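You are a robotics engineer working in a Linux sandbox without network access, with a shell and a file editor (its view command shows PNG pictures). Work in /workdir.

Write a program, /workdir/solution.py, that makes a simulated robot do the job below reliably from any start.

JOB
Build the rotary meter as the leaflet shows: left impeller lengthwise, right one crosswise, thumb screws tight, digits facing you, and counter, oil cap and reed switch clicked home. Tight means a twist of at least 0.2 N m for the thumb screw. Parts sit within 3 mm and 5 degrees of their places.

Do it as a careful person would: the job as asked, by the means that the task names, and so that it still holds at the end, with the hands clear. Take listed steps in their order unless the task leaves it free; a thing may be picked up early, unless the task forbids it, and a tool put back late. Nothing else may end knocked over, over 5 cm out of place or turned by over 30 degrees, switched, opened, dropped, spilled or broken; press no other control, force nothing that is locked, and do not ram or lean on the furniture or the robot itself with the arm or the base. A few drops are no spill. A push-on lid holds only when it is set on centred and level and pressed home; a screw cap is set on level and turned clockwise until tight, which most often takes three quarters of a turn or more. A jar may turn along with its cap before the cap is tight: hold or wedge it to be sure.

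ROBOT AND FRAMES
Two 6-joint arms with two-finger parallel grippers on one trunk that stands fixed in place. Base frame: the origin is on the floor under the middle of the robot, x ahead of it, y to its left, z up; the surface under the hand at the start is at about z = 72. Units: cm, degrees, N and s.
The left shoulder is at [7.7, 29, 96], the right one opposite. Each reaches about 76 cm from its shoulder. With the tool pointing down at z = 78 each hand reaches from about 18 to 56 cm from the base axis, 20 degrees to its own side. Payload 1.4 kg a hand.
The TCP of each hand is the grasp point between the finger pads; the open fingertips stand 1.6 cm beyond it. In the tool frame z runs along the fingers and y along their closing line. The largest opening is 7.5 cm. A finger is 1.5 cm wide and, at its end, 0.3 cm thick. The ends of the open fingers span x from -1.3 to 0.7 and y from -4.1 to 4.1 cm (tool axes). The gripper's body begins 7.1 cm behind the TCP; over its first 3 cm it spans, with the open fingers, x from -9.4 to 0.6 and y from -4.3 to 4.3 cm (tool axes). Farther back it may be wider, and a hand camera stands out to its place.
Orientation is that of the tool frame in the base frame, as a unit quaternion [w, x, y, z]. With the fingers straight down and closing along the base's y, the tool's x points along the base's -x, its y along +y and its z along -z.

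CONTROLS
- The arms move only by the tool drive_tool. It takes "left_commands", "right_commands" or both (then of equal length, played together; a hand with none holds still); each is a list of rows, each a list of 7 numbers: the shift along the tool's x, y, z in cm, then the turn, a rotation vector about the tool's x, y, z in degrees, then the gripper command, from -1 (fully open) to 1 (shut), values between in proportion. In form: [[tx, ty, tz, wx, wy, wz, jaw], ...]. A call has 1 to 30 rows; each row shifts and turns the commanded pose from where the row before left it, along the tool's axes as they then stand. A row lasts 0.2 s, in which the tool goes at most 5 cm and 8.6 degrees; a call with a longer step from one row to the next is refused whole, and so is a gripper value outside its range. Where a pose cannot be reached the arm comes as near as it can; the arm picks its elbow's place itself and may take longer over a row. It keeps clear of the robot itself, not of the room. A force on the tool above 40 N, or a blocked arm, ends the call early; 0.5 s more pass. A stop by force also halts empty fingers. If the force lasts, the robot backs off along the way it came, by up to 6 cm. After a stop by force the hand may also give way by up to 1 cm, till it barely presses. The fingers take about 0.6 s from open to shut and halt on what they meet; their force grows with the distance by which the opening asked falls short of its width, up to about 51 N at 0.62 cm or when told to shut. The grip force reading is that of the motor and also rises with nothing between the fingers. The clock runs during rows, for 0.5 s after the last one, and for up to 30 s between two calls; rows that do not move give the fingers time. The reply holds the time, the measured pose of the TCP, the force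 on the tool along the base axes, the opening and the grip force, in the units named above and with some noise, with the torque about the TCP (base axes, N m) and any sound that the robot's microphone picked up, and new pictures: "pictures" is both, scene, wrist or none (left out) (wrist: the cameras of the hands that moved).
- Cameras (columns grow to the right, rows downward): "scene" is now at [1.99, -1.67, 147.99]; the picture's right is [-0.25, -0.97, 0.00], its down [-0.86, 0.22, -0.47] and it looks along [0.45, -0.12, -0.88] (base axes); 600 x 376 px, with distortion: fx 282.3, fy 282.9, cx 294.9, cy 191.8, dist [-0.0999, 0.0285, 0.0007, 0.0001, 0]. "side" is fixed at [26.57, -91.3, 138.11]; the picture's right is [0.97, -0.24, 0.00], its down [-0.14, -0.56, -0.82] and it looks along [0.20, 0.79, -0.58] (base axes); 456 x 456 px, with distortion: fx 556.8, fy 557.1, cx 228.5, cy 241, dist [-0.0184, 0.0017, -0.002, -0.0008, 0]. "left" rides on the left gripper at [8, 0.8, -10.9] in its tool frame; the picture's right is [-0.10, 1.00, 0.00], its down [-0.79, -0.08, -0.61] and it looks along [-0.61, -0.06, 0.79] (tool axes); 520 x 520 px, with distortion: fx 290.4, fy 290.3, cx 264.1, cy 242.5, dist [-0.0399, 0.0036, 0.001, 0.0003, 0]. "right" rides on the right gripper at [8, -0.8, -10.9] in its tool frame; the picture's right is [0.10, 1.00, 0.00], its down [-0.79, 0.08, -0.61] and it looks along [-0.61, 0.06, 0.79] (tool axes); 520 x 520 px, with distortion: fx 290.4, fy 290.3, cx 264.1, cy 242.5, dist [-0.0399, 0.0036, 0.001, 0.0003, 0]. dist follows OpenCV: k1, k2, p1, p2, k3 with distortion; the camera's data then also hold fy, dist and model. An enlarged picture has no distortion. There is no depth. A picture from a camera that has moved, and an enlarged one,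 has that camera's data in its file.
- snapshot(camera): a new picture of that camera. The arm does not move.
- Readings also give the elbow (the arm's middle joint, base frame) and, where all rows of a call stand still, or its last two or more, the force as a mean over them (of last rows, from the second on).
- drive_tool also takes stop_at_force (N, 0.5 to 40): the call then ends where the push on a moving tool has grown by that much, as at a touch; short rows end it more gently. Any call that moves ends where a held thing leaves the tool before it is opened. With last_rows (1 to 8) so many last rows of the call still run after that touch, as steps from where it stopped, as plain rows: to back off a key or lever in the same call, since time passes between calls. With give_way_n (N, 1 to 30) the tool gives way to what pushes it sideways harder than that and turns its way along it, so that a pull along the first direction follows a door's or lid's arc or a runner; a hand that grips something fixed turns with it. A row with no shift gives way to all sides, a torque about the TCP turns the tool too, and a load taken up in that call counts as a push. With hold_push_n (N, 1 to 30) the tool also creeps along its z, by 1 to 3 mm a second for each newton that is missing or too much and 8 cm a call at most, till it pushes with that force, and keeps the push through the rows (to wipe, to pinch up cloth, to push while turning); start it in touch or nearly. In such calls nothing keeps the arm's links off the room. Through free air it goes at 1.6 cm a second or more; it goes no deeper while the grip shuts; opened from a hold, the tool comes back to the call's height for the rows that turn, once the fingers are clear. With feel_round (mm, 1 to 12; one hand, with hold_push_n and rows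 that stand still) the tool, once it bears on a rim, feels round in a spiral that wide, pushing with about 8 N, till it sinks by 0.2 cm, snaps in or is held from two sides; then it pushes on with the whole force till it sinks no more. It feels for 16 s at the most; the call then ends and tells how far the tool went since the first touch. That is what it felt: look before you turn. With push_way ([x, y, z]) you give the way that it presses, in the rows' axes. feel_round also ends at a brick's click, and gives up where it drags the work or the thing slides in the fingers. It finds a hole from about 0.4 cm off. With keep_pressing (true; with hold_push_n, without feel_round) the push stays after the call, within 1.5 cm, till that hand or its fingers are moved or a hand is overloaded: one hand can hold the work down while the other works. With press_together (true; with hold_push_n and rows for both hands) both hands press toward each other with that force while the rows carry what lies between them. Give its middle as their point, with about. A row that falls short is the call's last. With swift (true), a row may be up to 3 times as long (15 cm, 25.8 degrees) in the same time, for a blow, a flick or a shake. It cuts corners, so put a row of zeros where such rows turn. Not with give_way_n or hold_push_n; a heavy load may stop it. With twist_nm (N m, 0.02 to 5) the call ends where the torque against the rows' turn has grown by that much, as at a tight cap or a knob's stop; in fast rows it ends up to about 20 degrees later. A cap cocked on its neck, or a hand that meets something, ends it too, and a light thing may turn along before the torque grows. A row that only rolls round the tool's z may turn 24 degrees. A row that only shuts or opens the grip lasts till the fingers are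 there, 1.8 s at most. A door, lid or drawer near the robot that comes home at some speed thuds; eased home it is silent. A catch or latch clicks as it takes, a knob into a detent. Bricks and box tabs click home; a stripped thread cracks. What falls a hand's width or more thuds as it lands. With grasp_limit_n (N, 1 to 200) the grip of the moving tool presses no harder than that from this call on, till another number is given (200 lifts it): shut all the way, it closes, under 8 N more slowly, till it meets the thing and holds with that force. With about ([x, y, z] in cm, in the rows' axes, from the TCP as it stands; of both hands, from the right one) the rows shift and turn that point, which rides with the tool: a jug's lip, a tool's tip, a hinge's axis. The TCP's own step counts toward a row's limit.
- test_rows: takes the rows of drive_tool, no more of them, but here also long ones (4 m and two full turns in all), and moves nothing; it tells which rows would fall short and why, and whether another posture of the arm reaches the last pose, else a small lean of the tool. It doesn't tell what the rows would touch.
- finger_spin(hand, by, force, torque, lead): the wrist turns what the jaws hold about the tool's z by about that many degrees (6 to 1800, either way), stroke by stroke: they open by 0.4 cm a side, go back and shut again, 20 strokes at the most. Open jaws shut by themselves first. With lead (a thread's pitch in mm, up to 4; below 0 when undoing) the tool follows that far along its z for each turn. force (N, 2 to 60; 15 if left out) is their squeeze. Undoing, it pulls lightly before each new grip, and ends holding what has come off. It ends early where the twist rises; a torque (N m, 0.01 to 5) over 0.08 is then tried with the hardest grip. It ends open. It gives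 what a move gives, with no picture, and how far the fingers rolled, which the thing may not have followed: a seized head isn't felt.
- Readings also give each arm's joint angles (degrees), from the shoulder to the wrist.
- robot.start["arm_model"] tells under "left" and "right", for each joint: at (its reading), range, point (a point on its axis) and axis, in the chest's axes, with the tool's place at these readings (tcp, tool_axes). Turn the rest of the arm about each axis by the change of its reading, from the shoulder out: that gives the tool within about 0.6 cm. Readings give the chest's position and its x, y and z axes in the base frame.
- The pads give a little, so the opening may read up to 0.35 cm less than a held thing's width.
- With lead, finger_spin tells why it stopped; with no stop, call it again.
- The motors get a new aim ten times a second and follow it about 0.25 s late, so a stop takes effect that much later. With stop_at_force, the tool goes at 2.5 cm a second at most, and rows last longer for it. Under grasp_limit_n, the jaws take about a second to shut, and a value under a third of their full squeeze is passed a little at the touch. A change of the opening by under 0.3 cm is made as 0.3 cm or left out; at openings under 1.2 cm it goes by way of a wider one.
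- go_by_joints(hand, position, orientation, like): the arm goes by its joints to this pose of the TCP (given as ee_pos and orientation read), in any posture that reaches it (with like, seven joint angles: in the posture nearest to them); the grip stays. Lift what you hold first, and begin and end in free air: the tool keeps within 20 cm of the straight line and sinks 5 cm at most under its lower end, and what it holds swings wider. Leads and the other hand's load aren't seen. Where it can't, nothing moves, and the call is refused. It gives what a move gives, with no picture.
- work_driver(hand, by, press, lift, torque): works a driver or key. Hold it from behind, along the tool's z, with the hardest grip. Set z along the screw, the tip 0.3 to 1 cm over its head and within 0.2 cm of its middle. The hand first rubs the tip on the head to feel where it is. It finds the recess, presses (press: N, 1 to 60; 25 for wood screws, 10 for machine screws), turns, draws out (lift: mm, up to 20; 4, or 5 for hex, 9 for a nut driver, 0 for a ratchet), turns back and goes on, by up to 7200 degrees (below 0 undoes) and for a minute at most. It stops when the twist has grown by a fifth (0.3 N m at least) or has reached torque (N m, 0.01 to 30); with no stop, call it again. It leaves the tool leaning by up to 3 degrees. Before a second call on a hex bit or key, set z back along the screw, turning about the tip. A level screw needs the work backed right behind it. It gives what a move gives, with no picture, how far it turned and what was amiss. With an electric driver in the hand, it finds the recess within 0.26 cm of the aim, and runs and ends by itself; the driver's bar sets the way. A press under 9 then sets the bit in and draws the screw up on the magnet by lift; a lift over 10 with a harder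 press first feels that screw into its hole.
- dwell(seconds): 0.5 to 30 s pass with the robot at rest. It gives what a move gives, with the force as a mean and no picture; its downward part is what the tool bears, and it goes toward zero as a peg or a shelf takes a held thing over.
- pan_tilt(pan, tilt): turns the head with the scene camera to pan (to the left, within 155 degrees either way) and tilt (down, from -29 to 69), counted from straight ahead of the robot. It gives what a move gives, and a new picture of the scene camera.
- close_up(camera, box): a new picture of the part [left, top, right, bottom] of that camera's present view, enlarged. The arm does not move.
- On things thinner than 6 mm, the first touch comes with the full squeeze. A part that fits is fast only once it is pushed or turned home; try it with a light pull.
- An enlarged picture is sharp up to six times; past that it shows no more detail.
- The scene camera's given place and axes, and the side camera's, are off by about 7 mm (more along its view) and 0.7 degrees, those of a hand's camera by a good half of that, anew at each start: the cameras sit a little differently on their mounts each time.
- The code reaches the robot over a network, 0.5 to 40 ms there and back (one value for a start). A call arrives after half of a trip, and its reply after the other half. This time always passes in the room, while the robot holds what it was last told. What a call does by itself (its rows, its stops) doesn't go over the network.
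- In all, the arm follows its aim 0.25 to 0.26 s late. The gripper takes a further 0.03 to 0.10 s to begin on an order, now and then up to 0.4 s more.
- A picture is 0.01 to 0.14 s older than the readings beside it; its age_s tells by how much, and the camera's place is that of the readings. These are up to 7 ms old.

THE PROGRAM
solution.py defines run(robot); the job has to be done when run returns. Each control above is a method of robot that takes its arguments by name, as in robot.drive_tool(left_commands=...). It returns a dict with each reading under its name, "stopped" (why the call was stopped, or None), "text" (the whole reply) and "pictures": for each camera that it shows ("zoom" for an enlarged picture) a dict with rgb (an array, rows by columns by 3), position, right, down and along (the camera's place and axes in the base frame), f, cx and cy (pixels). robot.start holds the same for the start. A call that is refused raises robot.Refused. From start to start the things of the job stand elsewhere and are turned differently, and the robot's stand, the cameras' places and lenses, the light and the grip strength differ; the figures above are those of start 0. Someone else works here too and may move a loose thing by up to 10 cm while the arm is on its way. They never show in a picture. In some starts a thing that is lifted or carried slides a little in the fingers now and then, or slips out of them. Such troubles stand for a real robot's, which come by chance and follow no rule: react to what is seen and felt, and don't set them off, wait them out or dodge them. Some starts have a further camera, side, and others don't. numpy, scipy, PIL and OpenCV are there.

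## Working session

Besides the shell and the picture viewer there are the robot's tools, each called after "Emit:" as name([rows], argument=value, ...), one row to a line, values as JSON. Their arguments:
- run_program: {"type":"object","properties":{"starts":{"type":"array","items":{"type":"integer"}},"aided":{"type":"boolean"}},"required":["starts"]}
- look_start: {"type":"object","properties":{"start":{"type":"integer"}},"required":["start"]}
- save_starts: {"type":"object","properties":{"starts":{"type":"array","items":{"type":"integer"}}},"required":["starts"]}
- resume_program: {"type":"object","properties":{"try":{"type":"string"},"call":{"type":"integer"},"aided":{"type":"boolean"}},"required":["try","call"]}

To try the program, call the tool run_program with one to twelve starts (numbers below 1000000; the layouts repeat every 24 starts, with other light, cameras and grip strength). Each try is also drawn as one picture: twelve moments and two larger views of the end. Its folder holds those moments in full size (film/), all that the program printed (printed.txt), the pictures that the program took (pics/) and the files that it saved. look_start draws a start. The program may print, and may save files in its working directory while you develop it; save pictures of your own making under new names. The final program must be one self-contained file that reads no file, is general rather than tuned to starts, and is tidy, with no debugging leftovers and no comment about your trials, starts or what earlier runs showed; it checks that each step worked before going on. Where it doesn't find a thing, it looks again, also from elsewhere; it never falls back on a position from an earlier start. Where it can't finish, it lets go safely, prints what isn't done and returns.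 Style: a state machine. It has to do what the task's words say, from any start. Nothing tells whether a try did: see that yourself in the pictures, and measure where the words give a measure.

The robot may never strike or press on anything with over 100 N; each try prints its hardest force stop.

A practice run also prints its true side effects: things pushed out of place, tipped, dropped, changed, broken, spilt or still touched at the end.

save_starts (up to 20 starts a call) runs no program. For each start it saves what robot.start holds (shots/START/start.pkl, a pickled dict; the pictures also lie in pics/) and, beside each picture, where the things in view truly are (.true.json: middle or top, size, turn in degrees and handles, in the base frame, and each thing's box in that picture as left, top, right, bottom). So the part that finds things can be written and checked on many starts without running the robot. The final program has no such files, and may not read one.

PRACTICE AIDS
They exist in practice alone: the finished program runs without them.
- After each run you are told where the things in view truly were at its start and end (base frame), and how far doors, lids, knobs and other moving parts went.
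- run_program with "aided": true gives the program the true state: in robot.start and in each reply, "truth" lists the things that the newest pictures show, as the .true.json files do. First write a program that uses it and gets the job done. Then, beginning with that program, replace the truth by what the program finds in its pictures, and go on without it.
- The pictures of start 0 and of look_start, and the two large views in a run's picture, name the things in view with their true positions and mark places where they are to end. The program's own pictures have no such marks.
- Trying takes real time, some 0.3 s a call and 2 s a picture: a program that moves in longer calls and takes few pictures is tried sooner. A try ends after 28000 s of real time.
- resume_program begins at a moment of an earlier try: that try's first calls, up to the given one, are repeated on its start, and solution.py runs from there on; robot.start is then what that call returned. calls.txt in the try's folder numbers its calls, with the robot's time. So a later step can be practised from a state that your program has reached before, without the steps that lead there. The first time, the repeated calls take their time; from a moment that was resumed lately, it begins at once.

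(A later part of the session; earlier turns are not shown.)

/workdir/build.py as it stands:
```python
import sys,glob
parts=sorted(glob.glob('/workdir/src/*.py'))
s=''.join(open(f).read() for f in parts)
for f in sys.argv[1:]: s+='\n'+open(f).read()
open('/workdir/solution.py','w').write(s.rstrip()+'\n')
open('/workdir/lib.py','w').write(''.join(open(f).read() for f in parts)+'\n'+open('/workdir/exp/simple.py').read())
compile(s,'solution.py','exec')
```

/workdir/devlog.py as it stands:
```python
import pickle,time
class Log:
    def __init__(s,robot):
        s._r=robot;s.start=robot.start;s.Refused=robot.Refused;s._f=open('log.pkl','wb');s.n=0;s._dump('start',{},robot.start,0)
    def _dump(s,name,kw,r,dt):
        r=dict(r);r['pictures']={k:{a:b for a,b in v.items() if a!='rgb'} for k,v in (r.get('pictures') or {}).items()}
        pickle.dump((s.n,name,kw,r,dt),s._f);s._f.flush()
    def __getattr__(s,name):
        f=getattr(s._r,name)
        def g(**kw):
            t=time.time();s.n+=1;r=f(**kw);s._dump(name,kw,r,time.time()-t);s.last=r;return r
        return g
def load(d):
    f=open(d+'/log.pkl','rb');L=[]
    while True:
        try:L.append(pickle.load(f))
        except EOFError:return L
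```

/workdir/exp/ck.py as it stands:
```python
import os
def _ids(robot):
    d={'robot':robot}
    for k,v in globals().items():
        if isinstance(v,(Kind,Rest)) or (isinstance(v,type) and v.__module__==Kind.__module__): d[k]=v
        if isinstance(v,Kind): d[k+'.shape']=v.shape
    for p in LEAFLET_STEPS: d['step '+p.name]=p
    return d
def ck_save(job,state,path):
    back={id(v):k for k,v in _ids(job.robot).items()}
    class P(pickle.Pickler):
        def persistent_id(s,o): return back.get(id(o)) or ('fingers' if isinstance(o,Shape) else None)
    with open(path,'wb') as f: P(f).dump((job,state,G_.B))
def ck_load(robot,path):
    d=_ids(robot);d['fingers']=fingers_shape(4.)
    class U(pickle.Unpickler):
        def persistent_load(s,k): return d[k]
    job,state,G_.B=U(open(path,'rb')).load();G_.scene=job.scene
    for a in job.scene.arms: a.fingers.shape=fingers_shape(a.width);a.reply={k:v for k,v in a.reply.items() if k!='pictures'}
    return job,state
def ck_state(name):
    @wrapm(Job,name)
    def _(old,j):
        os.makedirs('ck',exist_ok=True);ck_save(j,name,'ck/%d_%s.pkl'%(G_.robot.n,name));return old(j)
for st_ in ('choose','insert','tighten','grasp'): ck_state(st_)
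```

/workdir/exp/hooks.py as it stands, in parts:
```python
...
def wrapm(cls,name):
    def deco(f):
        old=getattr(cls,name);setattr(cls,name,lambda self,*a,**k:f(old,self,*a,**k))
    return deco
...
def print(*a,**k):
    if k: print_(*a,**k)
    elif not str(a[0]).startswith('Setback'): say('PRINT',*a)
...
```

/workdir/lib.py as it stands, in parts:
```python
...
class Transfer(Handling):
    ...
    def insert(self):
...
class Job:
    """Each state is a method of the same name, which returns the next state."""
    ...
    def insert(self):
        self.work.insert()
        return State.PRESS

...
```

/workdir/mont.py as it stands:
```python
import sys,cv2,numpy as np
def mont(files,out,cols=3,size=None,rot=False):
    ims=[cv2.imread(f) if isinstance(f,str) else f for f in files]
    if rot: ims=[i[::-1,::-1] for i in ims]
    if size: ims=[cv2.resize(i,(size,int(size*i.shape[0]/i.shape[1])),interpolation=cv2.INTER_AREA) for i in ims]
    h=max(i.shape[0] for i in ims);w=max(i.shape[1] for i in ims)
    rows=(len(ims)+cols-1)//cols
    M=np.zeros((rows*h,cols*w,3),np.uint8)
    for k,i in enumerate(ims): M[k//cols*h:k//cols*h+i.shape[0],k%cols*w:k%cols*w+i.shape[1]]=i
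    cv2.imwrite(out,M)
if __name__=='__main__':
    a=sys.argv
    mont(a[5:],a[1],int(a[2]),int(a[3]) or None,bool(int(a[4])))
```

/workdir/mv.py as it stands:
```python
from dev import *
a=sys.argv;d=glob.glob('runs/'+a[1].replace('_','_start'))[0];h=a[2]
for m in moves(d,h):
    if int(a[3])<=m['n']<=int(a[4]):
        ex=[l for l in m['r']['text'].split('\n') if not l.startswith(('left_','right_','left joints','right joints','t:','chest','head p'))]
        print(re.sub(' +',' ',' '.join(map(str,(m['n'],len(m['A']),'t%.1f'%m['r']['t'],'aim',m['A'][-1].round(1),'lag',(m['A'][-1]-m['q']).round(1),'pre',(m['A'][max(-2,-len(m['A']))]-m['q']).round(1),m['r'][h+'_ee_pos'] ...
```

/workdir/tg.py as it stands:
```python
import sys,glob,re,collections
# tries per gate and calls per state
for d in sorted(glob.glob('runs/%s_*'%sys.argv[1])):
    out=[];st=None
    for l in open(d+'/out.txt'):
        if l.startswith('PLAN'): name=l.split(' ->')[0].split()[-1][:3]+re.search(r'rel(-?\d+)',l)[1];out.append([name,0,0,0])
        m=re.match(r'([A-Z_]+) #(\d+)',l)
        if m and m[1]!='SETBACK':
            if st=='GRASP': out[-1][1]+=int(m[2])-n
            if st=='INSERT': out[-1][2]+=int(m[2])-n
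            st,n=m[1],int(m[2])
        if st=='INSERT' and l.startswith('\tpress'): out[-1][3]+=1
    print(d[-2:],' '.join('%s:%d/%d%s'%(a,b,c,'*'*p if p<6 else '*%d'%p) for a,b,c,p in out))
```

```bash
cd /workdir && grep -l "left the tool" runs/*/out.txt; grep -B6 -A14 "left the tool" runs/*/out.txt | cut -c1-230 | head -70; grep -h "in hand" runs/019*/out.txt runs/022*/out.txt | awk '{gsub(/[\[\]]/,""); m=0; for(i=3;i<=5;i++) if($i*$i>0.09) m=1; for(i=6;i<=8;i++) if($i*$i>25) m=1; if(m) print}' | cut -c1-150
```

```text
runs/017_start21/out.txt
runs/017_start7/out.txt
runs/018_start0/out.txt
runs/017_start21/out.txt-GRASP #294 t438
runs/017_start21/out.txt-	#296 r gear m0.92 n367 s1.0 [0.04 -0.01 -0.02 0.12 -0.04 -0.12] 
runs/017_start21/out.txt-	trim 0 x1 [0.08 0.03] [0.07 -0.01 -0.04 -0.62 0.42 0.07] h1.26
runs/017_start21/out.txt-	#298 r gear m0.91 n367 s1.6 [-0.04 0.02 -0.02 0.07 0.1 -0.03] 
runs/017_start21/out.txt-	trim 0 x0 [0.05 0. ] [0.05 0. -0.03 -0.57 0.47 0.06] h1.27
runs/017_start21/out.txt-LIFT #302 t450
runs/017_start21/out.txt:	TEXT #303 t452 ['stopped in row 9 (right hand): the held thing left the tool; the commanded pose is now the measured one']
runs/017_start21/out.txt:SETBACK #303 t452 the right arm was stopped: stopped in row 9 (right hand): the held thing left the tool; the commanded pose is now the measured one
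runs/017_start21/out.txt-RECOVER #303 t452
runs/017_start21/out.txt-SURVEY #304 t453
runs/017_start21/out.txt-	#315 s body m0.85 n508 s1.6 [0.07 -0.02 -0.16 -0.07 0.22 -0.05] 
runs/017_start21/out.txt-FOUND gear cover 11.9 TRUE [28.6 -10.9 2.4] foot 0.0 yaw -15 tilt 0 belief [28.6 -10.94 2.43] yaw -15 tilt 1
runs/017_start21/out.txt-FOUND counter 9.4 TRUE [15.9 -8. 1.8] foot 0.0 yaw -108 tilt 0 belief [15.93 -7.97 1.8 ] yaw -108 tilt 0
runs/017_start21/out.txt-FOUND timing gear 7.1 TRUE [-0.6 -9.5 0.7] foot 0.0 yaw -6 tilt 0 belief [-0.65 -9.53 0.7 ] yaw -4 tilt 0
runs/017_start21/out.txt-FOUND timing gear 7.1 TRUE [-6.7 11.1 0.7] foot 0.0 yaw 135 tilt 0 belief [-6.72 11.21 0.69] yaw -9 tilt 0
runs/017_start21/out.txt-FOUND magnet coupling 6.4 TRUE [-10.1 -18.2 0.6] foot 0.0 yaw -174 tilt 0 belief [-10.17 -18.17 0.6 ] yaw -1 tilt 0
runs/017_start21/out.txt-FOUND oil cap 6.3 TRUE [7.8 -10.3 0.9] foot 0.0 yaw 59 tilt 0 belief [7.81 -10.29 0.85] yaw 2 tilt 0
runs/017_start21/out.txt-FOUND reed switch 5.5 TRUE [-11.4 0.6 2. ] foot 0.0 yaw -74 tilt 0 belief [-11.46 0.61 1.95] yaw 1 tilt 0
runs/017_start21/out.txt-FOUND thumb screw 3.4 TRUE [-25.3 1.6 4.6] foot 0.3 yaw 0 tilt 3 belief [-25.14 1.84 4.52] yaw -0 tilt 2
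runs/017_start21/out.txt-FOUND thumb screw 3.6 TRUE [-16.3 1.6 4.6] foot 0.3 yaw 0 tilt 3 belief [-16.12 1.84 4.52] yaw -0 tilt 2
runs/017_start21/out.txt-MISSING [] leaflet True
runs/017_start21/out.txt-	cpu 14
--
runs/017_start7/out.txt-	#93 r impeller m0.76 n359 s2.1 [-0.11 0.11 -0. 0.02 -0.01 0.2 ] 
runs/017_start7/out.txt-	trim 0 x0 [-0.11 0.01] [-0.11 0.01 0.03 1.34 1.34 0.13] h0.15
runs/017_start7/out.txt-LIFT #97 t162
runs/017_start7/out.txt-	#99 r impeller m0.78 n309 s1.0 [0.09 -0.17 0.01 -1.43 -0.7 -0.09] 
runs/017_start7/out.txt-	in hand [0.18 0. 0.03 0.01 0.8 0.03] w 0.7 TRUE [-10.5 7.3 6.4] foot 1.6 yaw 135 tilt 2 belief [-10.58 7.29 6.36] yaw 135 tilt 1
runs/017_start7/out.txt-CARRY #99 t164
runs/017_start7/out.txt:	TEXT #100 t167 ['stopped in row 10 (right hand): the held thing left the tool; the commanded pose is now the measured one']
runs/017_start7/out.txt:SETBACK #100 t167 the right arm was stopped: stopped in row 10 (right hand): the held thing left the tool; the commanded pose is now the measured one
runs/017_start7/out.txt-RECOVER #100 t167
runs/017_start7/out.txt-SURVEY #101 t168
runs/017_start7/out.txt-	#111 s body m0.77 n763 s1.3 [0.02 -0. -0.03 -0.17 -0.22 -0.04] 
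runs/017_start7/out.txt-FOUND gear cover 10.1 TRUE [25.7 -1.6 2.4] foot 0.0 yaw 3 tilt 0 belief [25.82 -1.57 2.37] yaw 2 tilt 1
runs/017_start7/out.txt-FOUND head plate 4.2 TRUE [13.2 6.9 0.8] foot 0.0 yaw 178 tilt 0 belief [-0.18 -0.81 6.55] yaw -0 tilt 1
runs/017_start7/out.txt-FOUND counter 10.2 TRUE [25.4 -13. 1.8] foot 0.0 yaw -48 tilt 0 belief [25.44 -13. 1.81] yaw -48 tilt 0
runs/017_start7/out.txt-FOUND impeller 7.7 TRUE [-8.6 11.6 1.1] foot 0.0 yaw 30 tilt 90 belief [-8.56 11.6 0.89] yaw -149 tilt 90
runs/017_start7/out.txt-FOUND timing gear 6.3 TRUE [-21.2 -13.8 0.7] foot 0.0 yaw -128 tilt 0 belief [-21.27 -13.78 0.7 ] yaw 8 tilt 0
runs/017_start7/out.txt-FOUND timing gear 6.2 TRUE [15.7 -10.4 0.7] foot 0.0 yaw 168 tilt 0 belief [15.73 -10.37 0.7 ] yaw 0 tilt 0
runs/017_start7/out.txt-FOUND ball bearing 8.4 TRUE [2.4 -11.2 0.6] foot 0.0 yaw -102 tilt 0 belief [2.39 -11.25 0.56] yaw 0 tilt 1
runs/017_start7/out.txt-FOUND ball bearing 8.3 TRUE [5.5 -19. 0.6] foot 0.0 yaw -15 tilt 0 belief [5.52 -18.99 0.57] yaw -0 tilt 1
runs/017_start7/out.txt-FOUND oil cap 5.8 TRUE [10.9 -16.3 0.9] foot 0.0 yaw 159 tilt 0 belief [11. -16.29 0.85] yaw -0 tilt 1
runs/017_start7/out.txt-FOUND reed switch 5.9 TRUE [-5. -13.9 2. ] foot 0.0 yaw -179 tilt 0 belief [-5.01 -13.87 1.95] yaw 0 tilt 0
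runs/017_start7/out.txt-FOUND thumb screw 5.5 TRUE [-25.3 1.6 4.6] foot 0.3 yaw 0 tilt 3 belief [-25.36 1.71 4.52] yaw -2 tilt 4
--
runs/018_start0/out.txt-stroke 20 #297 t1063 2.31 T [0.06, 0.09, 0.38] F [-4.7, -5.6, 0.1] [0.21 1.28 -0.92 1.99 -1.1 2.9 ] TRUE [-5.3 -0.4 9.1] foot 5.0 yaw 14 tilt 0 belief [-5.24 -0.37 9.18] yaw 0 tilt 0
runs/018_start0/out.txt-	#301 r screw m0.75 n139 s0.3 [-0.02 0.01 -0.02 -0. 0.03 -0.06] 
runs/018_start0/out.txt-	trim 0 x2 [0.25 -0.52] [-0.02 -0.08 0.01 1.46 1.27 0.07] h-0.20
runs/018_start0/out.txt-stroke 21 #305 t1081 2.29 T [0.14, 0.02, 0.39] F [-5.8, -5.7, 0.0] [0.04 1.17 -0.9 1.73 -1. 2.72] TRUE [-5.3 -0.4 9.1] foot 5.0 yaw 12 tilt 0 belief [-5.24 -0.37 9.17] yaw 0 tilt 0
runs/018_start0/out.txt-	#309 r screw m0.76 n139 s0.5 [-0.03 0.04 -0.02 -0.02 0.04 0.03] 
runs/018_start0/out.txt-	trim 0 x1 [0.27 -0.53] [0.07 -0.17 0.01 0.97 1.27 -0.27] h-0.22
runs/018_start0/out.txt:	TEXT #313 t1099 ['stopped in row 17 (right hand): the held thing left the tool; the commanded pose is now the measured one']
runs/018_start0/out.txt:SETBACK #313 t1099 the right arm was stopped: stopped in row 17 (right hand): the held thing left the tool; the commanded pose is now the measured one
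runs/018_start0/out.txt-GIVE_UP #313 t1099
runs/018_start0/out.txt-PRINT Not done: left thumb screw, right thumb screw, counter, oil cap, reed switch
runs/018_start0/out.txt-END #313 t1099
	in hand -0.61 -0.01 -0.37 0.04 -1.41 0.29 w 0.73 TRUE -25.4 25.1 7.2 foot 2.4 yaw 118 tilt 1 belief -25.35 25.17 7.12 yaw 119 tilt 1
	in hand -0.74 0.01 0.29 -0.4 11.45 -0.25 w 3.97 TRUE 16.2 -17.4 4.2 foot 2.4 yaw 18 tilt 1 belief 16.22 -17.6 4.04 yaw 18 tilt 1
	in hand -0.23 0.14 0.45 8.56 14.36 6.91 w 1.31 TRUE -9.6 -1. 5.1 foot 3.0 yaw -175 tilt 10 belief -9.81 -1.1 5.07 yaw -8 tilt 10
	in hand -0.29 0.12 0.51 7.28 14.41 5.92 w 1.31 TRUE -2. 1.2 19.8 foot 17.8 yaw -133 tilt 2 belief -2.16 0.88 19.76 yaw 34 tilt 1
	in hand -0.02 0.01 0.71 0.5 1.34 0.43 w 1.35 TRUE -11.9 -4. 4.  foot 3.1 yaw 30 tilt 91 belief -11.99 -3.98 4.2  yaw 37 tilt 91
	in hand 0. 0.02 0.68 0.91 -0.29 -0.39 w 1.35 TRUE -0.3 -1.3 21.  foot 19.0 yaw -127 tilt 45 belief -0.17 -1.33 21.16 yaw 167 tilt 45
	in hand 0.14 0.05 0.28 1.75 -5.95 -0.33 w 1.33 TRUE -11.7 -4.2 3.5 foot 2.7 yaw -168 tilt 89 belief -11.74 -4.22 3.63 yaw 23 tilt 81
	in hand -0.07 0.02 0.35 0.49 0.12 -0.4  w 2.88 TRUE -27.1 -11.9 2.8 foot 2.1 yaw -44 tilt 1 belief -27.54 -11.9 2.94 yaw -9 tilt 1
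	in hand 0.13 0. 0.34 0.2 -1.06 -0.08 w 5.89 TRUE 20.4 -7.6 4.5 foot 1.8 yaw 176 tilt 2 belief 20.57 -7.59 4.45 yaw 176 tilt 2
	in hand -0.09 -0.02 -0.04 -1.79 -1.3 -5.58 w 2.02 TRUE 12.3 2. 3.  foot 2.4 yaw -166 tilt 0 belief 12.47 2.06 3.03 yaw 5 tilt 1
	in hand -0.31 -0.01 -0.29 -0.23 -0.22 -3.59 w 1.68 TRUE 20.4 -19.1 3.3 foot 2.4 yaw -127 tilt 0 belief 20.56 -19.13 3.25 yaw 3 tilt 1
```

```bash
cd /workdir && cat > /tmp/t.py <<'EOF'
from dev import *
for d in sorted(glob.glob('runs/022_*')):
    L=load(d);c=collections.defaultdict(lambda:np.zeros(3));t=0
    for l in L[1:]:
        t2=l[3].get('t',t);c[l[1]+('T' if t2-t>6 and l[1]=='drive_tool' else '')]+=(1,l[4],t2-t);t=t2
    print(d,{k:v.round().tolist() for k,v in c.items()})
EOF
./py /tmp/t.py; ls -la --time-style=full-iso runs/022_start*/out.txt runs/022_start*/film.png | awk '{print $7,$9}'; du -sh runs; df -h /workdir | tail -1; ps aux --sort=-%cpu | head -5
```

```text
runs/022_start24 {'go_by_joints': [23.0, 44.0, 67.0], 'drive_tool': [404.0, 1179.0, 1027.0], 'close_up': [250.0, 297.0, 0.0], 'pan_tilt': [1.0, 4.0, 5.0], 'drive_toolT': [57.0, 525.0, 442.0]}
runs/022_start29 {'go_by_joints': [22.0, 30.0, 43.0], 'drive_tool': [377.0, 1159.0, 973.0], 'close_up': [254.0, 308.0, 0.0], 'pan_tilt': [1.0, 4.0, 5.0], 'drive_toolT': [56.0, 546.0, 440.0]}
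runs/022_start31 {'go_by_joints': [23.0, 28.0, 40.0], 'drive_tool': [372.0, 1063.0, 910.0], 'close_up': [250.0, 292.0, 0.0], 'pan_tilt': [1.0, 4.0, 5.0], 'drive_toolT': [42.0, 393.0, 335.0]}
runs/022_start33 {'go_by_joints': [26.0, 54.0, 64.0], 'drive_tool': [659.0, 2472.0, 1658.0], 'close_up': [428.0, 482.0, 0.0], 'pan_tilt': [1.0, 3.0, 4.0], 'drive_toolT': [50.0, 576.0, 365.0]}
00:00:00.000000000 runs/022_start24/film.png
06:10:25.399359126 runs/022_start24/out.txt
00:00:00.000000000 runs/022_start29/film.png
06:09:52.121602846 runs/022_start29/out.txt
00:00:00.000000000 runs/022_start31/film.png
06:05:31.882092048 runs/022_start31/out.txt
00:00:00.000000000 runs/022_start33/film.png
06:36:34.114316609 runs/022_start33/out.txt
2.0G	runs
/dev/vda        252G  3.5G   78G   5% /
USER       PID %CPU %MEM    VSZ   RSS TTY      STAT START   TIME COMMAND
root         1  0.3  0.3  67536 14448 ?        S<Ll Dec23   1:28 /process_api --firecracker-init --addr 0.0.0.0:2024 --max-ws-buffer-size 32768 --block-local-connections --log-vsock-port 5002 --control-vsock-port 5001 --listen-vsock-port 2024 --tcp-readiness-only --auth-required
root      3586  0.2  0.0      0     0 ?        I    01:35   0:54 [kdamond.0]
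root      6439  0.0  0.0      0     0 ?        I    05:17   0:01 [kworker/1:2-cgroup_pidlist_destroy]
```

```bash
cd /workdir && cat > exp/fast.py <<'EOF'
Job.MOST_SETBACKS=4.5
@wrapm(Job,'__init__')
def _(old,j,robot):
    old(j,robot);keep=int(robot.start['left_ee_pos'][0]*100+.5)%4==0
    j.steps=[p for p in j.steps if not p.thread or (keep and 'right' in p.name)]
EOF
rm -rf runs/003* runs/004* runs/005* runs/006*; python3 build.py devlog.py exp/simple.py exp/hooks.py exp/ck.py exp/fast.py
```

```text
(no output)
```

Emit:
run_program(starts=[25,34,26,27,30,32,36,38], aided=true)

```text
start 25: the program ran to its end; ended at 299 s after 138 calls; force stops 0; side effects: none; picture: runs/023_start25/film.png
truly, at the start (base frame, cm): impeller middle [70.3, 3.5, 73.1], turned 110.0 degrees; dowel pin middle [46.5, 6.0, 74.2], turned -90.0 degrees; ball bearing middle [35.5, -20.8, 72.6], turned 26.0 degrees; timing gear middle [37.6, -14.4, 72.7], turned 39.0 degrees; impeller middle [63.4, -15.0, 73.1], turned 16.0 degrees; dowel pin middle [46.5, 0.5, 74.2], turned -90.0 degrees; ball bearing middle [34.1, -26.0, 72.6], turned 32.0 degrees; timing gear middle [61.1, -25.7, 72.7], turned -54.0 degrees; head plate middle [49.6, -43.2, 72.7], turned 78.0 degrees; magnet coupling middle [39.7, 0.8, 72.6], turned 57.0 degrees; gear cover middle [43.5, -25.9, 74.5], turned 99.0 degrees; thumb screw middle [53.1, 4.8, 76.6], turned -90.0 degrees; thumb screw middle [52.6, -9.8, 72.8], turned -70.0 degrees; oil cap middle [32.1, -31.6, 72.9], turned -141.0 degrees; counter middle [39.4, -44.4, 73.8], turned 164.0 degrees; reed switch middle [41.3, -7.6, 74.0], turned 81.0 degrees
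truly, at the end (base frame, cm): impeller middle [70.3, 3.5, 73.1], turned 110.0 degrees; dowel pin middle [46.5, 6.0, 74.2], turned -90.0 degrees; ball bearing middle [35.5, -20.8, 72.6], turned 26.0 degrees; timing gear middle [37.6, -14.4, 72.7], turned 39.0 degrees; impeller middle [51.5, -19.0, 77.7], turned 90.0 degrees; dowel pin middle [46.5, 0.5, 74.2], turned -90.0 degrees; ball bearing middle [34.1, -26.0, 72.6], turned 32.0 degrees; timing gear middle [61.1, -25.7, 72.7], turned -54.0 degrees; head plate middle [49.6, -43.2, 72.7], turned 78.0 degrees; magnet coupling middle [39.7, 0.8, 72.6], turned 57.0 degrees; gear cover middle [43.5, -25.9, 74.5], turned 99.0 degrees; thumb screw middle [53.1, 4.8, 76.6], turned -90.0 degrees; thumb screw middle [52.6, -9.8, 72.8], turned -70.0 degrees; oil cap middle [32.1, -31.6, 72.9], turned -141.0 degrees; counter middle [39.4, -44.4, 73.8], turned 164.0 degrees; reed switch middle [41.3, -7.6, 74.0], turned 81.0 degrees

start 34: the program ran to its end; ended at 1064 s after 633 calls; force stops 0; side effects: none; picture: runs/023_start34/film.png
truly, at the start (base frame, cm): impeller middle [64.9, 10.4, 73.1], turned 72.0 degrees; dowel pin middle [41.5, 16.0, 74.2], turned -90.0 degrees; ball bearing middle [31.3, -9.7, 72.6], turned -11.0 degrees; timing gear middle [37.3, -10.3, 72.7], turned 104.0 degrees; impeller middle [56.7, -2.9, 73.1], turned 75.0 degrees; dowel pin middle [41.5, 10.5, 74.2], turned -90.0 degrees; ball bearing middle [27.9, 14.8, 72.6], turned -100.0 degrees; timing gear middle [59.0, -17.6, 72.7], turned -4.0 degrees; head plate middle [49.7, -29.5, 72.7], turned -97.0 degrees; magnet coupling middle [30.3, -1.8, 72.6], turned -141.0 degrees; gear cover middle [37.3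, -18.9, 74.5], turned -171.0 degrees; thumb screw middle [48.1, 14.8, 76.6], turned -90.0 degrees; thumb screw middle [48.1, 5.8, 76.6], turned -90.0 degrees; oil cap middle [30.1, -27.3, 72.9], turned -72.0 degrees; counter middle [31.3, -35.5, 73.8], turned 59.0 degrees; reed switch middle [60.6, -1.3, 72.7], turned 103.0 degrees
truly, at the end (base frame, cm): impeller middle [46.5, -12.1, 77.7], turned 179.0 degrees; dowel pin middle [48.3, -15.1, 78.5], turned -101.0 degrees; ball bearing middle [46.5, -8.9, 79.2], turned -66.0 degrees; timing gear middle [46.5, -8.9, 80.4], turned 70.0 degrees; impeller middle [46.5, -8.9, 77.7], turned 87.0 degrees; dowel pin middle [48.3, -5.9, 78.5], turned -101.0 degrees; ball bearing middle [46.5, -12.1, 79.2], turned 30.0 degrees; timing gear middle [46.5, -12.1, 80.4], turned 96.0 degrees; head plate middle [46.5, -10.5, 78.6], turned -89.0 degrees; magnet coupling middle [46.5, -8.9, 81.7], turned 160.0 degrees; gear cover middle [46.5, -10.4, 81.7], turned -90.0 degrees; thumb screw middle [46.1, -5.2, 81.7], turned -58.0 degrees; thumb screw middle [46.1, -15.8, 81.7], turned -80.0 degrees; oil cap middle [47.8, -12.9, 84.2], turned 75.0 degrees; counter middle [46.5, -8.8, 85.1], turned -90.0 degrees; reed switch middle [60.6, -1.3, 72.7], turned 103.0 degrees

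start 26: the program ran to its end; ended at 1026 s after 619 calls; force stops 0; side effects: none; picture: runs/023_start26/film.png
truly, at the start (base frame, cm): impeller middle [71.7, 19.9, 76.7], turned 28.0 degrees; dowel pin middle [41.5, 21.0, 74.2], turned -90.0 degrees; ball bearing middle [28.6, 8.1, 72.6], turned -109.0 degrees; timing gear middle [28.5, -6.3, 72.7], turned -12.0 degrees; impeller middle [56.1, 0.7, 73.1], turned 176.0 degrees; dowel pin middle [41.5, 15.5, 74.2], turned -90.0 degrees; ball bearing middle [46.8, -16.9, 72.6], turned 0.0 degrees; timing gear middle [30.0, -32.0, 72.7], turned 89.0 degrees; head plate middle [55.4, -28.1, 72.7], turned -123.0 degrees; magnet coupling middle [29.8, 13.8, 72.6], turned -100.0 degrees; gear cover middle [56.4, -12.1, 74.4], turned 66.0 degrees; thumb screw middle [49.0, 23.6, 73.9], turned -144.0 degrees; thumb screw middle [48.1, 10.8, 76.6], turned -90.0 degrees; oil cap middle [35.1, -4.5, 72.9], turned -117.0 degrees; counter middle [35.5, -22.3, 73.8], turned -135.0 degrees; reed switch middle [37.8, 6.1, 74.0], turned -3.0 degrees
truly, at the end (base frame, cm): impeller middle [46.5, -4.0, 77.7], turned 87.0 degrees; dowel pin middle [48.3, -0.9, 78.5], turned -52.0 degrees; ball bearing middle [46.5, -4.0, 79.2], turned 172.0 degrees; timing gear middle [46.5, -4.0, 80.4], turned -82.0 degrees; impeller middle [46.5, -7.1, 77.7], turned -3.0 degrees; dowel pin middle [48.3, -10.1, 78.5], turned -123.0 degrees; ball bearing middle [46.5, -7.1, 79.2], turned -15.0 degrees; timing gear middle [46.5, -7.1, 80.4], turned 89.0 degrees; head plate middle [46.5, -5.5, 78.6], turned -90.0 degrees; magnet coupling middle [46.5, -3.9, 81.7], turned -142.0 degrees; gear cover middle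 [46.5, -5.5, 81.7], turned -90.0 degrees; thumb screw middle [46.1, -10.8, 81.7], turned 104.0 degrees; thumb screw middle [46.1, -0.2, 81.7], turned -47.0 degrees; oil cap middle [47.8, -8.0, 84.2], turned -137.0 degrees; counter middle [46.5, -3.9, 85.1], turned -90.0 degrees; reed switch middle [47.1, -3.9, 87.7], turned -26.0 degrees

start 27: the program ran to its end; ended at 196 s after 89 calls; force stops 0; side effects: none; picture: runs/023_start27/film.png
truly, at the start (base frame, cm): impeller middle [65.5, 10.0, 77.6], turned -65.0 degrees; dowel pin middle [51.5, 11.0, 74.2], turned -90.0 degrees; ball bearing middle [41.7, -2.4, 72.6], turned -57.0 degrees; timing gear middle [38.2, 10.6, 72.7], turned 27.0 degrees; impeller middle [63.9, -9.4, 73.1], turned -180.0 degrees; dowel pin middle [51.5, 5.5, 74.2], turned -90.0 degrees; ball bearing middle [37.9, -7.3, 72.6], turned 30.0 degrees; timing gear middle [41.6, -12.7, 72.7], turned -14.0 degrees; head plate middle [64.7, -38.4, 72.7], turned -50.0 degrees; magnet coupling middle [37.7, -27.8, 72.6], turned 167.0 degrees; gear cover middle [47.3, -27.0, 74.5], turned 71.0 degrees; thumb screw middle [58.1, 9.8, 76.6], turned -90.0 degrees; thumb screw middle [58.1, 0.8, 76.6], turned -90.0 degrees; oil cap middle [36.8, -23.4, 72.9], turned -10.0 degrees; counter middle [49.5, -42.1, 73.8], turned -127.0 degrees; reed switch middle [47.0, -6.0, 74.0], turned 90.0 degrees
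truly, at the end (base frame, cm): impeller middle [56.5, -13.9, 77.7], turned -90.0 degrees; dowel pin middle [51.5, 11.0, 74.2], turned -90.0 degrees; ball bearing middle [41.7, -2.4, 72.6], turned -57.0 degrees; timing gear middle [38.2, 10.6, 72.7], turned 27.0 degrees; impeller middle [63.9, -9.4, 73.1], turned -180.0 degrees; dowel pin middle [51.5, 5.5, 74.2], turned -90.0 degrees; ball bearing middle [37.9, -7.3, 72.6], turned 30.0 degrees; timing gear middle [41.6, -12.7, 72.7], turned -14.0 degrees; head plate middle [64.7, -38.4, 72.7], turned -50.0 degrees; magnet coupling middle [37.7, -27.8, 72.6], turned 167.0 degrees; gear cover middle [47.3, -27.0, 74.5], turned 71.0 degrees; thumb screw middle [58.1, 9.8, 76.6], turned -90.0 degrees; thumb screw middle [58.1, 0.8, 76.6], turned -90.0 degrees; oil cap middle [36.8, -23.4, 72.9], turned -10.0 degrees; counter middle [49.5, -42.1, 73.8], turned -127.0 degrees; reed switch middle [47.0, -6.0, 74.0], turned 90.0 degrees

start 30: the program ran to its end; ended at 569 s after 364 calls; force stops 0; side effects: none; picture: runs/023_start30/film.png
truly, at the start (base frame, cm): impeller middle [50.5, 15.0, 77.6], turned -65.0 degrees; dowel pin middle [36.5, 16.0, 74.2], turned -90.0 degrees; ball bearing middle [29.3, -9.1, 72.6], turned 19.0 degrees; timing gear middle [53.5, -17.3, 72.7], turned -22.0 degrees; impeller middle [50.5, 6.0, 77.6], turned -125.0 degrees; dowel pin middle [36.5, 10.5, 74.2], turned -90.0 degrees; ball bearing middle [23.0, -11.6, 72.6], turned -69.0 degrees; timing gear middle [30.7, 4.0, 72.7], turned 96.0 degrees; head plate middle [48.5, -32.6, 72.7], turned 95.0 degrees; magnet coupling middle [22.6, 1.4, 72.6], turned -122.0 degrees; gear cover middle [39.3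, -30.9, 74.4], turned -90.0 degrees; thumb screw middle [43.1, 14.8, 76.6], turned -90.0 degrees; thumb screw middle [54.8, -3.1, 72.8], turned -54.0 degrees; oil cap middle [24.1, -18.9, 72.9], turned 56.0 degrees; counter middle [24.7, -37.3, 73.8], turned -13.0 degrees; reed switch middle [36.3, -4.9, 74.1], turned -148.0 degrees
truly, at the end (base frame, cm): impeller middle [41.5, -8.9, 77.7], turned -90.0 degrees; dowel pin middle [43.3, -15.1, 78.5], turned -61.0 degrees; ball bearing middle [41.5, -8.9, 79.2], turned -31.0 degrees; timing gear middle [41.5, -12.1, 80.4], turned 18.0 degrees; impeller middle [41.5, -12.1, 77.7], turned -180.0 degrees; dowel pin middle [43.3, -5.9, 78.5], turned -160.0 degrees; ball bearing middle [41.5, -12.1, 79.2], turned 130.0 degrees; timing gear middle [41.5, -8.9, 80.4], turned 90.0 degrees; head plate middle [41.5, -10.5, 78.6], turned -90.0 degrees; magnet coupling middle [22.6, 1.4, 72.6], turned -122.0 degrees; gear cover middle [39.3, -30.9, 74.4], turned -90.0 degrees; thumb screw middle [43.1, 14.8, 76.6], turned -90.0 degrees; thumb screw middle [54.8, -3.1, 72.8], turned -54.0 degrees; oil cap middle [24.1, -18.9, 72.9], turned 56.0 degrees; counter middle [24.7, -37.3, 73.8], turned -13.0 degrees; reed switch middle [36.3, -4.9, 74.1], turned -148.0 degrees

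start 32: the program ran to its end; ended at 257 s after 179 calls; force stops 0; side effects: none; picture: runs/023_start32/film.png
truly, at the start (base frame, cm): impeller middle [60.5, 10.0, 77.6], turned -65.0 degrees; dowel pin middle [46.5, 11.0, 74.2], turned -90.0 degrees; ball bearing middle [41.1, -6.0, 72.6], turned -93.0 degrees; timing gear middle [58.4, -28.3, 72.7], turned 142.0 degrees; impeller middle [64.6, -7.8, 76.7], turned -41.0 degrees; dowel pin middle [46.5, 5.5, 74.2], turned -90.0 degrees; ball bearing middle [33.7, 5.0, 72.6], turned 116.0 degrees; timing gear middle [40.7, -10.9, 72.7], turned -161.0 degrees; head plate middle [61.0, -40.8, 72.7], turned -124.0 degrees; magnet coupling middle [36.1, -17.3, 72.6], turned 58.0 degrees; gear cover middle [45.3, -39.3, 74.4], turned 66.0 degrees; thumb screw middle [53.1, 9.8, 76.6], turned -90.0 degrees; thumb screw middle [54.9, -2.9, 73.8], turned 35.0 degrees; oil cap middle [44.5, -27.4, 72.9], turned 174.0 degrees; counter middle [34.7, -32.2, 73.8], turned 162.0 degrees; reed switch middle [49.2, -6.5, 72.8], turned 11.0 degrees
truly, at the end (base frame, cm): impeller middle [51.5, -17.2, 77.7], turned 0.0 degrees; dowel pin middle [53.3, -20.1, 78.5], turned -102.0 degrees; ball bearing middle [41.1, -6.0, 72.6], turned -93.0 degrees; timing gear middle [58.4, -28.3, 72.7], turned 142.0 degrees; impeller middle [51.5, -13.9, 77.7], turned -90.0 degrees; dowel pin middle [53.3, -10.9, 78.5], turned -151.0 degrees; ball bearing middle [33.7, 5.0, 72.6], turned 116.0 degrees; timing gear middle [40.7, -10.9, 72.7], turned -161.0 degrees; head plate middle [60.7, -40.4, 72.7], turned -124.0 degrees; magnet coupling middle [36.1, -17.3, 72.6], turned 58.0 degrees; gear cover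 middle [45.3, -39.3, 74.4], turned 66.0 degrees; thumb screw middle [53.1, 9.8, 76.6], turned -90.0 degrees; thumb screw middle [54.9, -2.9, 73.8], turned 35.0 degrees; oil cap middle [44.5, -27.4, 72.9], turned 174.0 degrees; counter middle [34.7, -32.2, 73.8], turned 162.0 degrees; reed switch middle [49.2, -6.5, 72.8], turned 11.0 degrees

start 36: the program ran to its end; ended at 825 s after 474 calls; force stops 0; side effects: none; picture: runs/023_start36/film.png
truly, at the start (base frame, cm): impeller middle [51.6, 33.9, 75.0], turned -174.0 degrees; dowel pin middle [41.5, 26.0, 74.2], turned -90.0 degrees; ball bearing middle [31.9, 11.1, 72.6], turned -71.0 degrees; timing gear middle [33.4, 23.8, 72.7], turned 55.0 degrees; impeller middle [56.7, 1.4, 76.7], turned 62.0 degrees; dowel pin middle [41.5, 20.5, 74.2], turned -90.0 degrees; ball bearing middle [33.6, -2.0, 72.6], turned -154.0 degrees; timing gear middle [55.2, -10.8, 72.7], turned 111.0 degrees; head plate middle [54.3, -26.5, 72.7], turned -102.0 degrees; magnet coupling middle [38.6, -10.7, 72.6], turned 20.0 degrees; gear cover middle [43.8, -28.5, 74.4], turned 73.0 degrees; thumb screw middle [46.9, 29.1, 73.8], turned 166.0 degrees; thumb screw middle [43.2, 10.7, 72.8], turned 96.0 degrees; oil cap middle [28.3, -1.6, 72.9], turned 147.0 degrees; counter middle [31.4, -17.1, 73.8], turned -83.0 degrees; reed switch middle [37.0, 2.5, 74.0], turned 39.0 degrees
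truly, at the end (base frame, cm): impeller middle [46.5, -2.1, 77.7], turned 0.0 degrees; dowel pin middle [48.3, 4.1, 78.5], turned -79.0 degrees; ball bearing middle [46.5, 1.1, 79.2], turned -131.0 degrees; timing gear middle [46.5, 1.1, 80.4], turned 85.0 degrees; impeller middle [46.5, 1.1, 77.7], turned 91.0 degrees; dowel pin middle [48.3, -5.1, 78.5], turned -146.0 degrees; ball bearing middle [46.5, -2.0, 79.2], turned 23.0 degrees; timing gear middle [46.5, -2.0, 80.4], turned 82.0 degrees; head plate middle [46.5, -0.4, 78.6], turned -90.0 degrees; magnet coupling middle [46.5, 1.1, 81.7], turned 2.0 degrees; gear cover middle [46.5, -0.5, 81.7], turned -90.0 degrees; thumb screw middle [46.9, 29.1, 73.8], turned 166.0 degrees; thumb screw middle [43.2, 10.7, 72.8], turned 96.0 degrees; oil cap middle [28.3, -1.6, 72.9], turned 147.0 degrees; counter middle [31.4, -17.1, 73.8], turned -83.0 degrees; reed switch middle [37.0, 2.5, 74.0], turned 39.0 degrees

start 38: the program ran to its end; ended at 259 s after 132 calls; force stops 0; side effects: none; picture: runs/023_start38/film.png
truly, at the start (base frame, cm): impeller middle [52.2, 16.0, 76.7], turned 99.0 degrees; dowel pin middle [41.5, 11.0, 74.2], turned -90.0 degrees; ball bearing middle [59.8, -10.8, 72.6], turned -177.0 degrees; timing gear middle [59.4, -23.6, 72.7], turned 167.0 degrees; impeller middle [63.1, 4.2, 73.1], turned -36.0 degrees; dowel pin middle [41.5, 5.5, 74.2], turned -90.0 degrees; ball bearing middle [31.9, 2.7, 72.6], turned 78.0 degrees; timing gear middle [28.2, -13.7, 72.7], turned -91.0 degrees; head plate middle [56.5, -38.0, 72.7], turned -86.0 degrees; magnet coupling middle [32.6, -2.5, 72.6], turned 35.0 degrees; gear cover middle [44.5, -32.1, 74.4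], turned -65.0 degrees; thumb screw middle [48.1, 9.8, 76.6], turned -90.0 degrees; thumb screw middle [50.9, -4.1, 72.8], turned 83.0 degrees; oil cap middle [34.0, -8.8, 72.9], turned -3.0 degrees; counter middle [30.7, -30.2, 73.8], turned 59.0 degrees; reed switch middle [34.4, -22.0, 74.0], turned -8.0 degrees
truly, at the end (base frame, cm): impeller middle [46.5, -13.9, 77.7], turned 89.0 degrees; dowel pin middle [41.5, 11.0, 74.2], turned -90.0 degrees; ball bearing middle [59.8, -10.8, 72.6], turned -177.0 degrees; timing gear middle [59.4, -23.6, 72.7], turned 167.0 degrees; impeller middle [31.0, 12.2, 73.1], turned 60.0 degrees; dowel pin middle [41.5, 5.5, 74.2], turned -90.0 degrees; ball bearing middle [31.9, 2.7, 72.6], turned 78.0 degrees; timing gear middle [28.2, -13.7, 72.7], turned -91.0 degrees; head plate middle [56.5, -38.0, 72.7], turned -86.0 degrees; magnet coupling middle [32.6, -2.5, 72.6], turned 35.0 degrees; gear cover middle [44.5, -32.1, 74.4], turned -65.0 degrees; thumb screw middle [48.1, 9.8, 76.6], turned -90.0 degrees; thumb screw middle [50.9, -4.1, 72.8], turned 83.0 degrees; oil cap middle [34.0, -8.8, 72.9], turned -3.0 degrees; counter middle [30.7, -30.2, 73.8], turned 59.0 degrees; reed switch middle [34.4, -22.0, 74.0], turned -8.0 degrees
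```

```bash
cd /workdir; cat > sb.sh <<'EOF'
for d in runs/$1_start*; do echo == ${d#*start}; grep -E "SETBACK|END|MISSING \['|leaflet False|Error|TEXT" $d/out.txt | grep -v "heard: snap'\]$" | sed 's/SETBACK //; s/; the commanded pose is now the measured one//' | cut -c1-170; done
EOF
sh sb.sh 023; python3 tg.py 023
```

```text
== 25
#57 t141 the fingers do not get down to the impeller
#82 t187 the impeller has to be taken anew
#122 t246 no hand gets at the impeller
#137 t289 no hand gets at the impeller
END #138 t299 cpu 180
== 26
#85 t194 the impeller is no longer where it was
#399 t671 the gear cover has to be taken anew
#520 t864 the counter is not where it was seen
END #619 t1026 cpu 220
== 27
#72 t142 no hand gets at the impeller
#88 t186 no hand gets at the impeller
END #89 t196 cpu 144
== 30
	TEXT #340 t529 ["right hand out of reach, approached as far as the arm can: row 11 (row 11: the arm would meet the robot's body; short by 0.9 cm and 1.0 degrees)"]
#340 t529 the right arm was stopped: out of reach
	TEXT #345 t537 ["right hand out of reach, approached as far as the arm can: row 8 (row 8: the arm would meet the robot's body; short by 0.3 cm and 0.0 degrees)"]
#345 t537 the right arm was stopped: out of reach
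	TEXT #349 t540 ["right hand out of reach, approached as far as the arm can: row 2 (row 2: the arm would meet the robot's body; short by 0.5 cm and 1.0 degrees)"]
#349 t540 the right arm was stopped: out of reach
	TEXT #355 t548 ["right hand out of reach, approached as far as the arm can: row 10 (row 10: the arm would meet the robot's body; short by 1.7 cm and 0.0 degrees)"]
#355 t548 the right arm was stopped: out of reach
	TEXT #360 t555 ["right hand out of reach, approached as far as the arm can: row 4 (row 4: the arm would meet the robot's body; short by 1.7 cm and 0.0 degrees)"]
#360 t555 the right arm was stopped: out of reach
END #364 t569 cpu 135
== 32
	TEXT #165 t251 ['stopped in row 5 (right hand): the held thing left the tool']
#165 t251 the right arm was stopped: stopped in row 5 (right hand): the held thing left the tool
#179 t256 no hand gets at the head plate
END #179 t256 cpu 165
== 34
#62 t171 the impeller has to be taken anew
#120 t284 the impeller has to be taken anew
#297 t533 the left ball bearing does not sit right
#377 t660 the timing gear is not where it was seen
#620 t1034 no hand gets at the reed switch
#632 t1056 no hand gets at the reed switch
END #633 t1064 cpu 221
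== 36
#195 t324 the head plate has to be taken anew
#292 t464 the right ball bearing does not sit right
#446 t725 the thumb screw is not where it was seen
	TEXT #455 t774 ['right hand out of reach, approached as far as the arm can: row 16 (row 16: the arm would meet the other arm; short by 1.9 cm and 3.0 degrees)']
#455 t774 the right arm was stopped: out of reach
	TEXT #460 t787 ['right hand out of reach, approached as far as the arm can: row 1 (row 1: the arm would meet the other arm; short by 1.0 cm and 1.0 degrees)']
#460 t787 the right arm was stopped: out of reach
	TEXT #465 t799 ['right hand out of reach, approached as far as the arm can: row 1 (row 1: the arm would meet the other arm; short by 0.7 cm and 1.0 degrees)']
#465 t799 the right arm was stopped: out of reach
	TEXT #470 t812 ['right hand out of reach, approached as far as the arm can: row 2 (row 2: the arm would meet the other arm; short by 1.0 cm and 0.0 degrees)']
#470 t812 the right arm was stopped: out of reach
END #474 t826 cpu 233
== 38
#92 t181 the fingers do not get down to the impeller
#116 t232 the impeller has to be taken anew
	TEXT #118 t236 ["right hand out of reach, approached as far as the arm can: row 14 (row 14: the arm would meet the robot's body; short by 3.4 cm and 0.0 degrees)"]
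#118 t236 the right arm was stopped: out of reach
	TEXT #123 t243 ["right hand out of reach, approached as far as the arm can: row 3 (row 3: the arm would meet the robot's body; short by 0.9 cm and 1.0 degrees)"]
#123 t243 the right arm was stopped: out of reach
	TEXT #128 t249 ["right hand out of reach, approached as far as the arm can: row 3 (row 3: the arm would meet the robot's body; short by 0.5 cm and 0.0 degrees)"]
#128 t249 the right arm was stopped: out of reach
END #132 t259 cpu 115
25 imp65:14/0 imp-90:10/1 imp60:9/17 imp-140:0/0 imp-140:0/0
26 imp55:6/18* imp-60:9/0 imp-60:9/10 pin20:7/8 pin30:12/12 pla15:15/13 bea15:4/8 bea-0:6/10 gea10:9/8 gea-0:10/10 cou15:4/8 cov15:12/1 cov25:9/28 scr25:8/5 scr-65:12/8* cou15:0/0 cou30:14/6 cap30:6/4 swi20:9/4
27 imp55:6/15 imp-140:0/0 imp-140:0/0
30 imp20:6/22* imp30:5/12 pin15:8/5 pin25:12/15 pla-0:12/16 bea10:5/13 bea-0:4/9 gea-0:6/10 gea10:4/8 cou10:0/0 cou10:0/0 cou10:0/0 cou10:0/0
32 imp40:10/13 imp55:4/14 pin25:8/5 pin30:6/8 pla25:6/0 pla-140:0/0
34 imp120:12/1 imp65:5/16* imp130:11/1 imp-50:9/17 pin25:14/5 pin30:6/12 pla5:8/15 bea10:4/18 bea-0:5/15 gea10:10/9 gea20:0/0 gea5:8/5 cou10:9/14 cov20:7/19* scr25:7/18* scr25:6/16 cou5:4/7* cap30:8/8 swi-140:0/0 swi-140:0/0
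36 imp30:4/15* imp35:12/22* pin15:9/8 pin25:8/10* pla10:7/1 pla45:6/9 bea15:9/9 bea-0:4/20 gea15:5/5 gea45:8/10 cou15:5/9 cov15:6/30 scr-90:0/0 scr105:0/0 scr105:0/0 scr105:0/0 scr105:0/0
38 imp35:8/19* imp115:11/0 imp135:8/1 imp60:0/0 imp60:0/0 imp60:0/0
```

```bash
cd /workdir && python3 build.py && grep -E "^PLAN magnet" runs/023_start30/out.txt; ./py mv.py 023_30 right 340 340;./py mv.py 023_30 right 355 355; grep -E "^PLAN" runs/023_start38/out.txt; ./py mv.py 023_38 right 118 118; sed -n '/SETBACK #446/,/SETBACK #455/p' runs/023_start36/out.txt | cut -c1-200;  ./py mv.py 023_36 right 447 455;  ./py mv.py 023_36 left 440 455
```

```text
PLAN magnet coupling -> magnet coupling right c0.5 w2.20 pinch [0. 0. 0.95] rel10 [63. 38. 112. 23. 8. -55.] [30. 38. 88. 44. 2. -9.]
PLAN magnet coupling -> magnet coupling right c0.5 w2.20 pinch [0. 0. 0.95] rel10 [62. 38. 112. 22. 7. -45.] [30. 38. 88. 44. 2. -9.]
PLAN magnet coupling -> magnet coupling right c0.5 w2.20 pinch [0. 0. 0.95] rel10 [63. 38. 112. 26. 10. -75.] [30. 38. 88. 44. 2. -9.]
PLAN magnet coupling -> magnet coupling right c0.5 w2.20 pinch [0. 0. 0.95] rel10 [63. 38. 112. 26. 10. -75.] [30. 38. 88. 44. 2. -9.]
340 17 t529.1 aim [ 63. 32.2 112.2 28.8 9.3 -57.1] lag [-0.7 5.2 2.5 -8.6 0.4 -0.3] pre [-0.2 6.8 3.4 -9.7 -0.9 0.6] [22.6, 1.18, 81.26] F [-0.6, 1.2, 1.7] ["right hand out of reach, approached as far as the arm can: row 11 (row 11: the arm would meet the robot's body; short by 0.9 cm and 1.0 degrees)"]
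355 16 t548.2 aim [ 63.3 32.1 112.2 31.9 11. -77.2] lag [ -0.1 5.4 4.6 -11.5 -0. -0.1] pre [ 0.3 7. 5.4 -12.6 1.2 -1. ] [22.85, 1.36, 82.14] F [0.4, -0.5, 2.4] ["right hand out of reach, approached as far as the arm can: row 10 (row 10: the arm would meet the robot's body; short by 1.7 cm and 0.0 degrees)"]
PLAN impeller -> left impeller left c0.8 w0.78 pinch [0. 0. 7.] rel35 [-13. 37. 103. 9. -16. 24.] [-47. 58. 62. 25. -1. 3.]
PLAN impeller -> mat left c13.6 w0.78 pinch [0. 0. 8.2] rel115 [-22. 69. 61. 15. 18. -76.] [-22. 40. 117. 20. -38. 31.]
PLAN impeller -> mat right c13.8 w4.60 pinch [0. 0. 3.6] rel135 [28. 76. 47. 13. 16. -15.] [48. 74. 47. 69. 44. -105.]
PLAN impeller -> right impeller right c3.5 w0.78 pinch [0. 0. 8.2] rel60 [79. 72. 57. 52. -31. -67.] [0. 34. 113. 14. 59. -69.]
PLAN impeller -> right impeller right c3.5 w0.78 pinch [0. 0. 8.2] rel60 [79. 72. 57. 52. -31. -67.] [0. 34. 113. 14. 59. -69.]
PLAN impeller -> right impeller right c3.5 w0.78 pinch [0. 0. 8.2] rel60 [79. 72. 57. 52. -31. -67.] [0. 34. 113. 14. 59. -69.]
118 21 t236.4 aim [ 80.5 64.7 58.3 54. -32.6 -67.4] lag [ -0.3 5.5 11. -17.7 -0.1 -0.1] pre [ 0.2 7.6 11.9 -18.8 -1.3 0.8] [25.97, 16.21, 89.12] F [0.8, 0.3, 2.2] ["right hand out of reach, approached as far as the arm can: row 14 (row 14: the arm would meet the robot's body; short by 3.4 cm and 0.0 degrees)"]
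SETBACK #446 t725 the thumb screw is not where it was seen
SEARCH #446 t725
	#451 l cover m0.78 n339 s2.2 [0.09 -0.3 0.07 -0.11 -0.4 -0.3 ] 
FOUND thumb screw 2.5 TRUE [-11.2 -3.3 0.8] foot -1.1 yaw -174 tilt 83 belief [-12.2 3.21 0.89] yaw 8 tilt 84
	cpu 26
CHOOSE #451 t729
PLAN thumb screw -> mat right c7.9 w2.40 pinch [0. 0. 7.65] rel105 [78. 71. 55. 25. 7. -105.] [61. 65. 61. 31. -0. 2.]
APPROACH #451 t729
	TEXT #455 t774 ['right hand out of reach, approached as far as the arm can: row 16 (row 16: the arm would meet the other arm; short by 1.9 cm and 3.0 degrees)']
SETBACK #455 t774 the right arm was stopped: out of reach
453 1 t764.2 aim [-68.4 -19.9 109.8 68.2 -3.4 2.8] lag [ 0. -0.5 -0.1 -0.3 -0. -0.1] pre [ 0. -0.5 -0.1 -0.3 -0. -0.1] [13.5, -51.02, 102.7] F [0.9, 0.5, -0.8] 
454 30 t770.7 aim [ 23.3 33. 68.3 50.5 2.1 -62.7] lag [-0.2 1.3 -1.2 -1.2 1. -1.5] pre [-4.2 -0.9 0.4 -0.4 0.8 1.3] [53.38, -13.28, 97.11] F [-6.4, -2.5, -3.0] 
455 24 t774.4 aim [ 79.8 63.2 54.7 29.8 3.3 -102.2] lag [ 1.8 3.4 14.3 -18.7 -0.2 -1.9] pre [ 2.3 5.6 15.2 -19.7 1.1 -2.8] [22.33, 31.2, 90.52] F [-2.2, -11.0, -1.9] ['right hand out of reach, approached as far as the arm can: row 16 (row 16: the arm would meet the other arm; short by 1.9 cm and 3.0 degrees)']
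440 23 t695.7 aim [-31.9 9.8 124. 19.8 -1.9 -0.5] lag [ 0. -0.7 0.5 -0.8 1.2 0.7] pre [-0.5 0.8 1.4 -1.9 -0. -0.2] [35.16, 10.69, 85.74] F [1.0, -1.3, 0.1] 
442 16 t706.9 aim [ 2.1 -34.9 120.8 77.6 -1.7 -0.5] lag [ 0.4 0.5 0.2 -0.3 -0.3 -0.1] pre [ 0.9 -0.4 1.1 0.8 0.9 0.8] [19.39, 29.97, 101.3] F [-0.8, -0.3, 0.0] 
444 1 t720.2 aim [ 1.7 -35.8 120.4 77.7 -1.3 -0.4] lag [ 0. -0.4 -0.1 -0.2 0. 0. ] pre [ 0. -0.4 -0.1 -0.2 0. 0. ] [19.39, 29.97, 101.3] F [0.4, -0.3, -0.8] 
445 20 t724.8 aim [-28.8 25.6 117.8 19.8 -11.6 65.3] lag [-0. -0.1 -0.3 0.1 -0.1 -0. ] pre [-0.5 1.5 0.6 -1.1 -1.2 0.8] [39.5, 12.25, 79.54] F [-1.2, 1.0, 0.7] 
447 15 t728.7 aim [-32.1 18.6 108.6 36.5 -1.7 -0.7] lag [ 0. 0.2 -0.2 -0.1 -0.2 -0.1] pre [-0.5 -1.4 -1. 1. 1. -0.9] [36.23, 10.49, 86.75] F [0.4, 1.6, -0.3] 
452 21 t763.5 aim [ 70.9 -19.6 111.1 68.9 -1.9 -0.4] lag [-0.1 0. -0.1 0.4 0.2 -0.3] pre [ 0.4 -1. 0.8 1.5 -1. 0.6] [13.66, 50.48, 102.11] F [0.4, 0.1, -0.4] 
```

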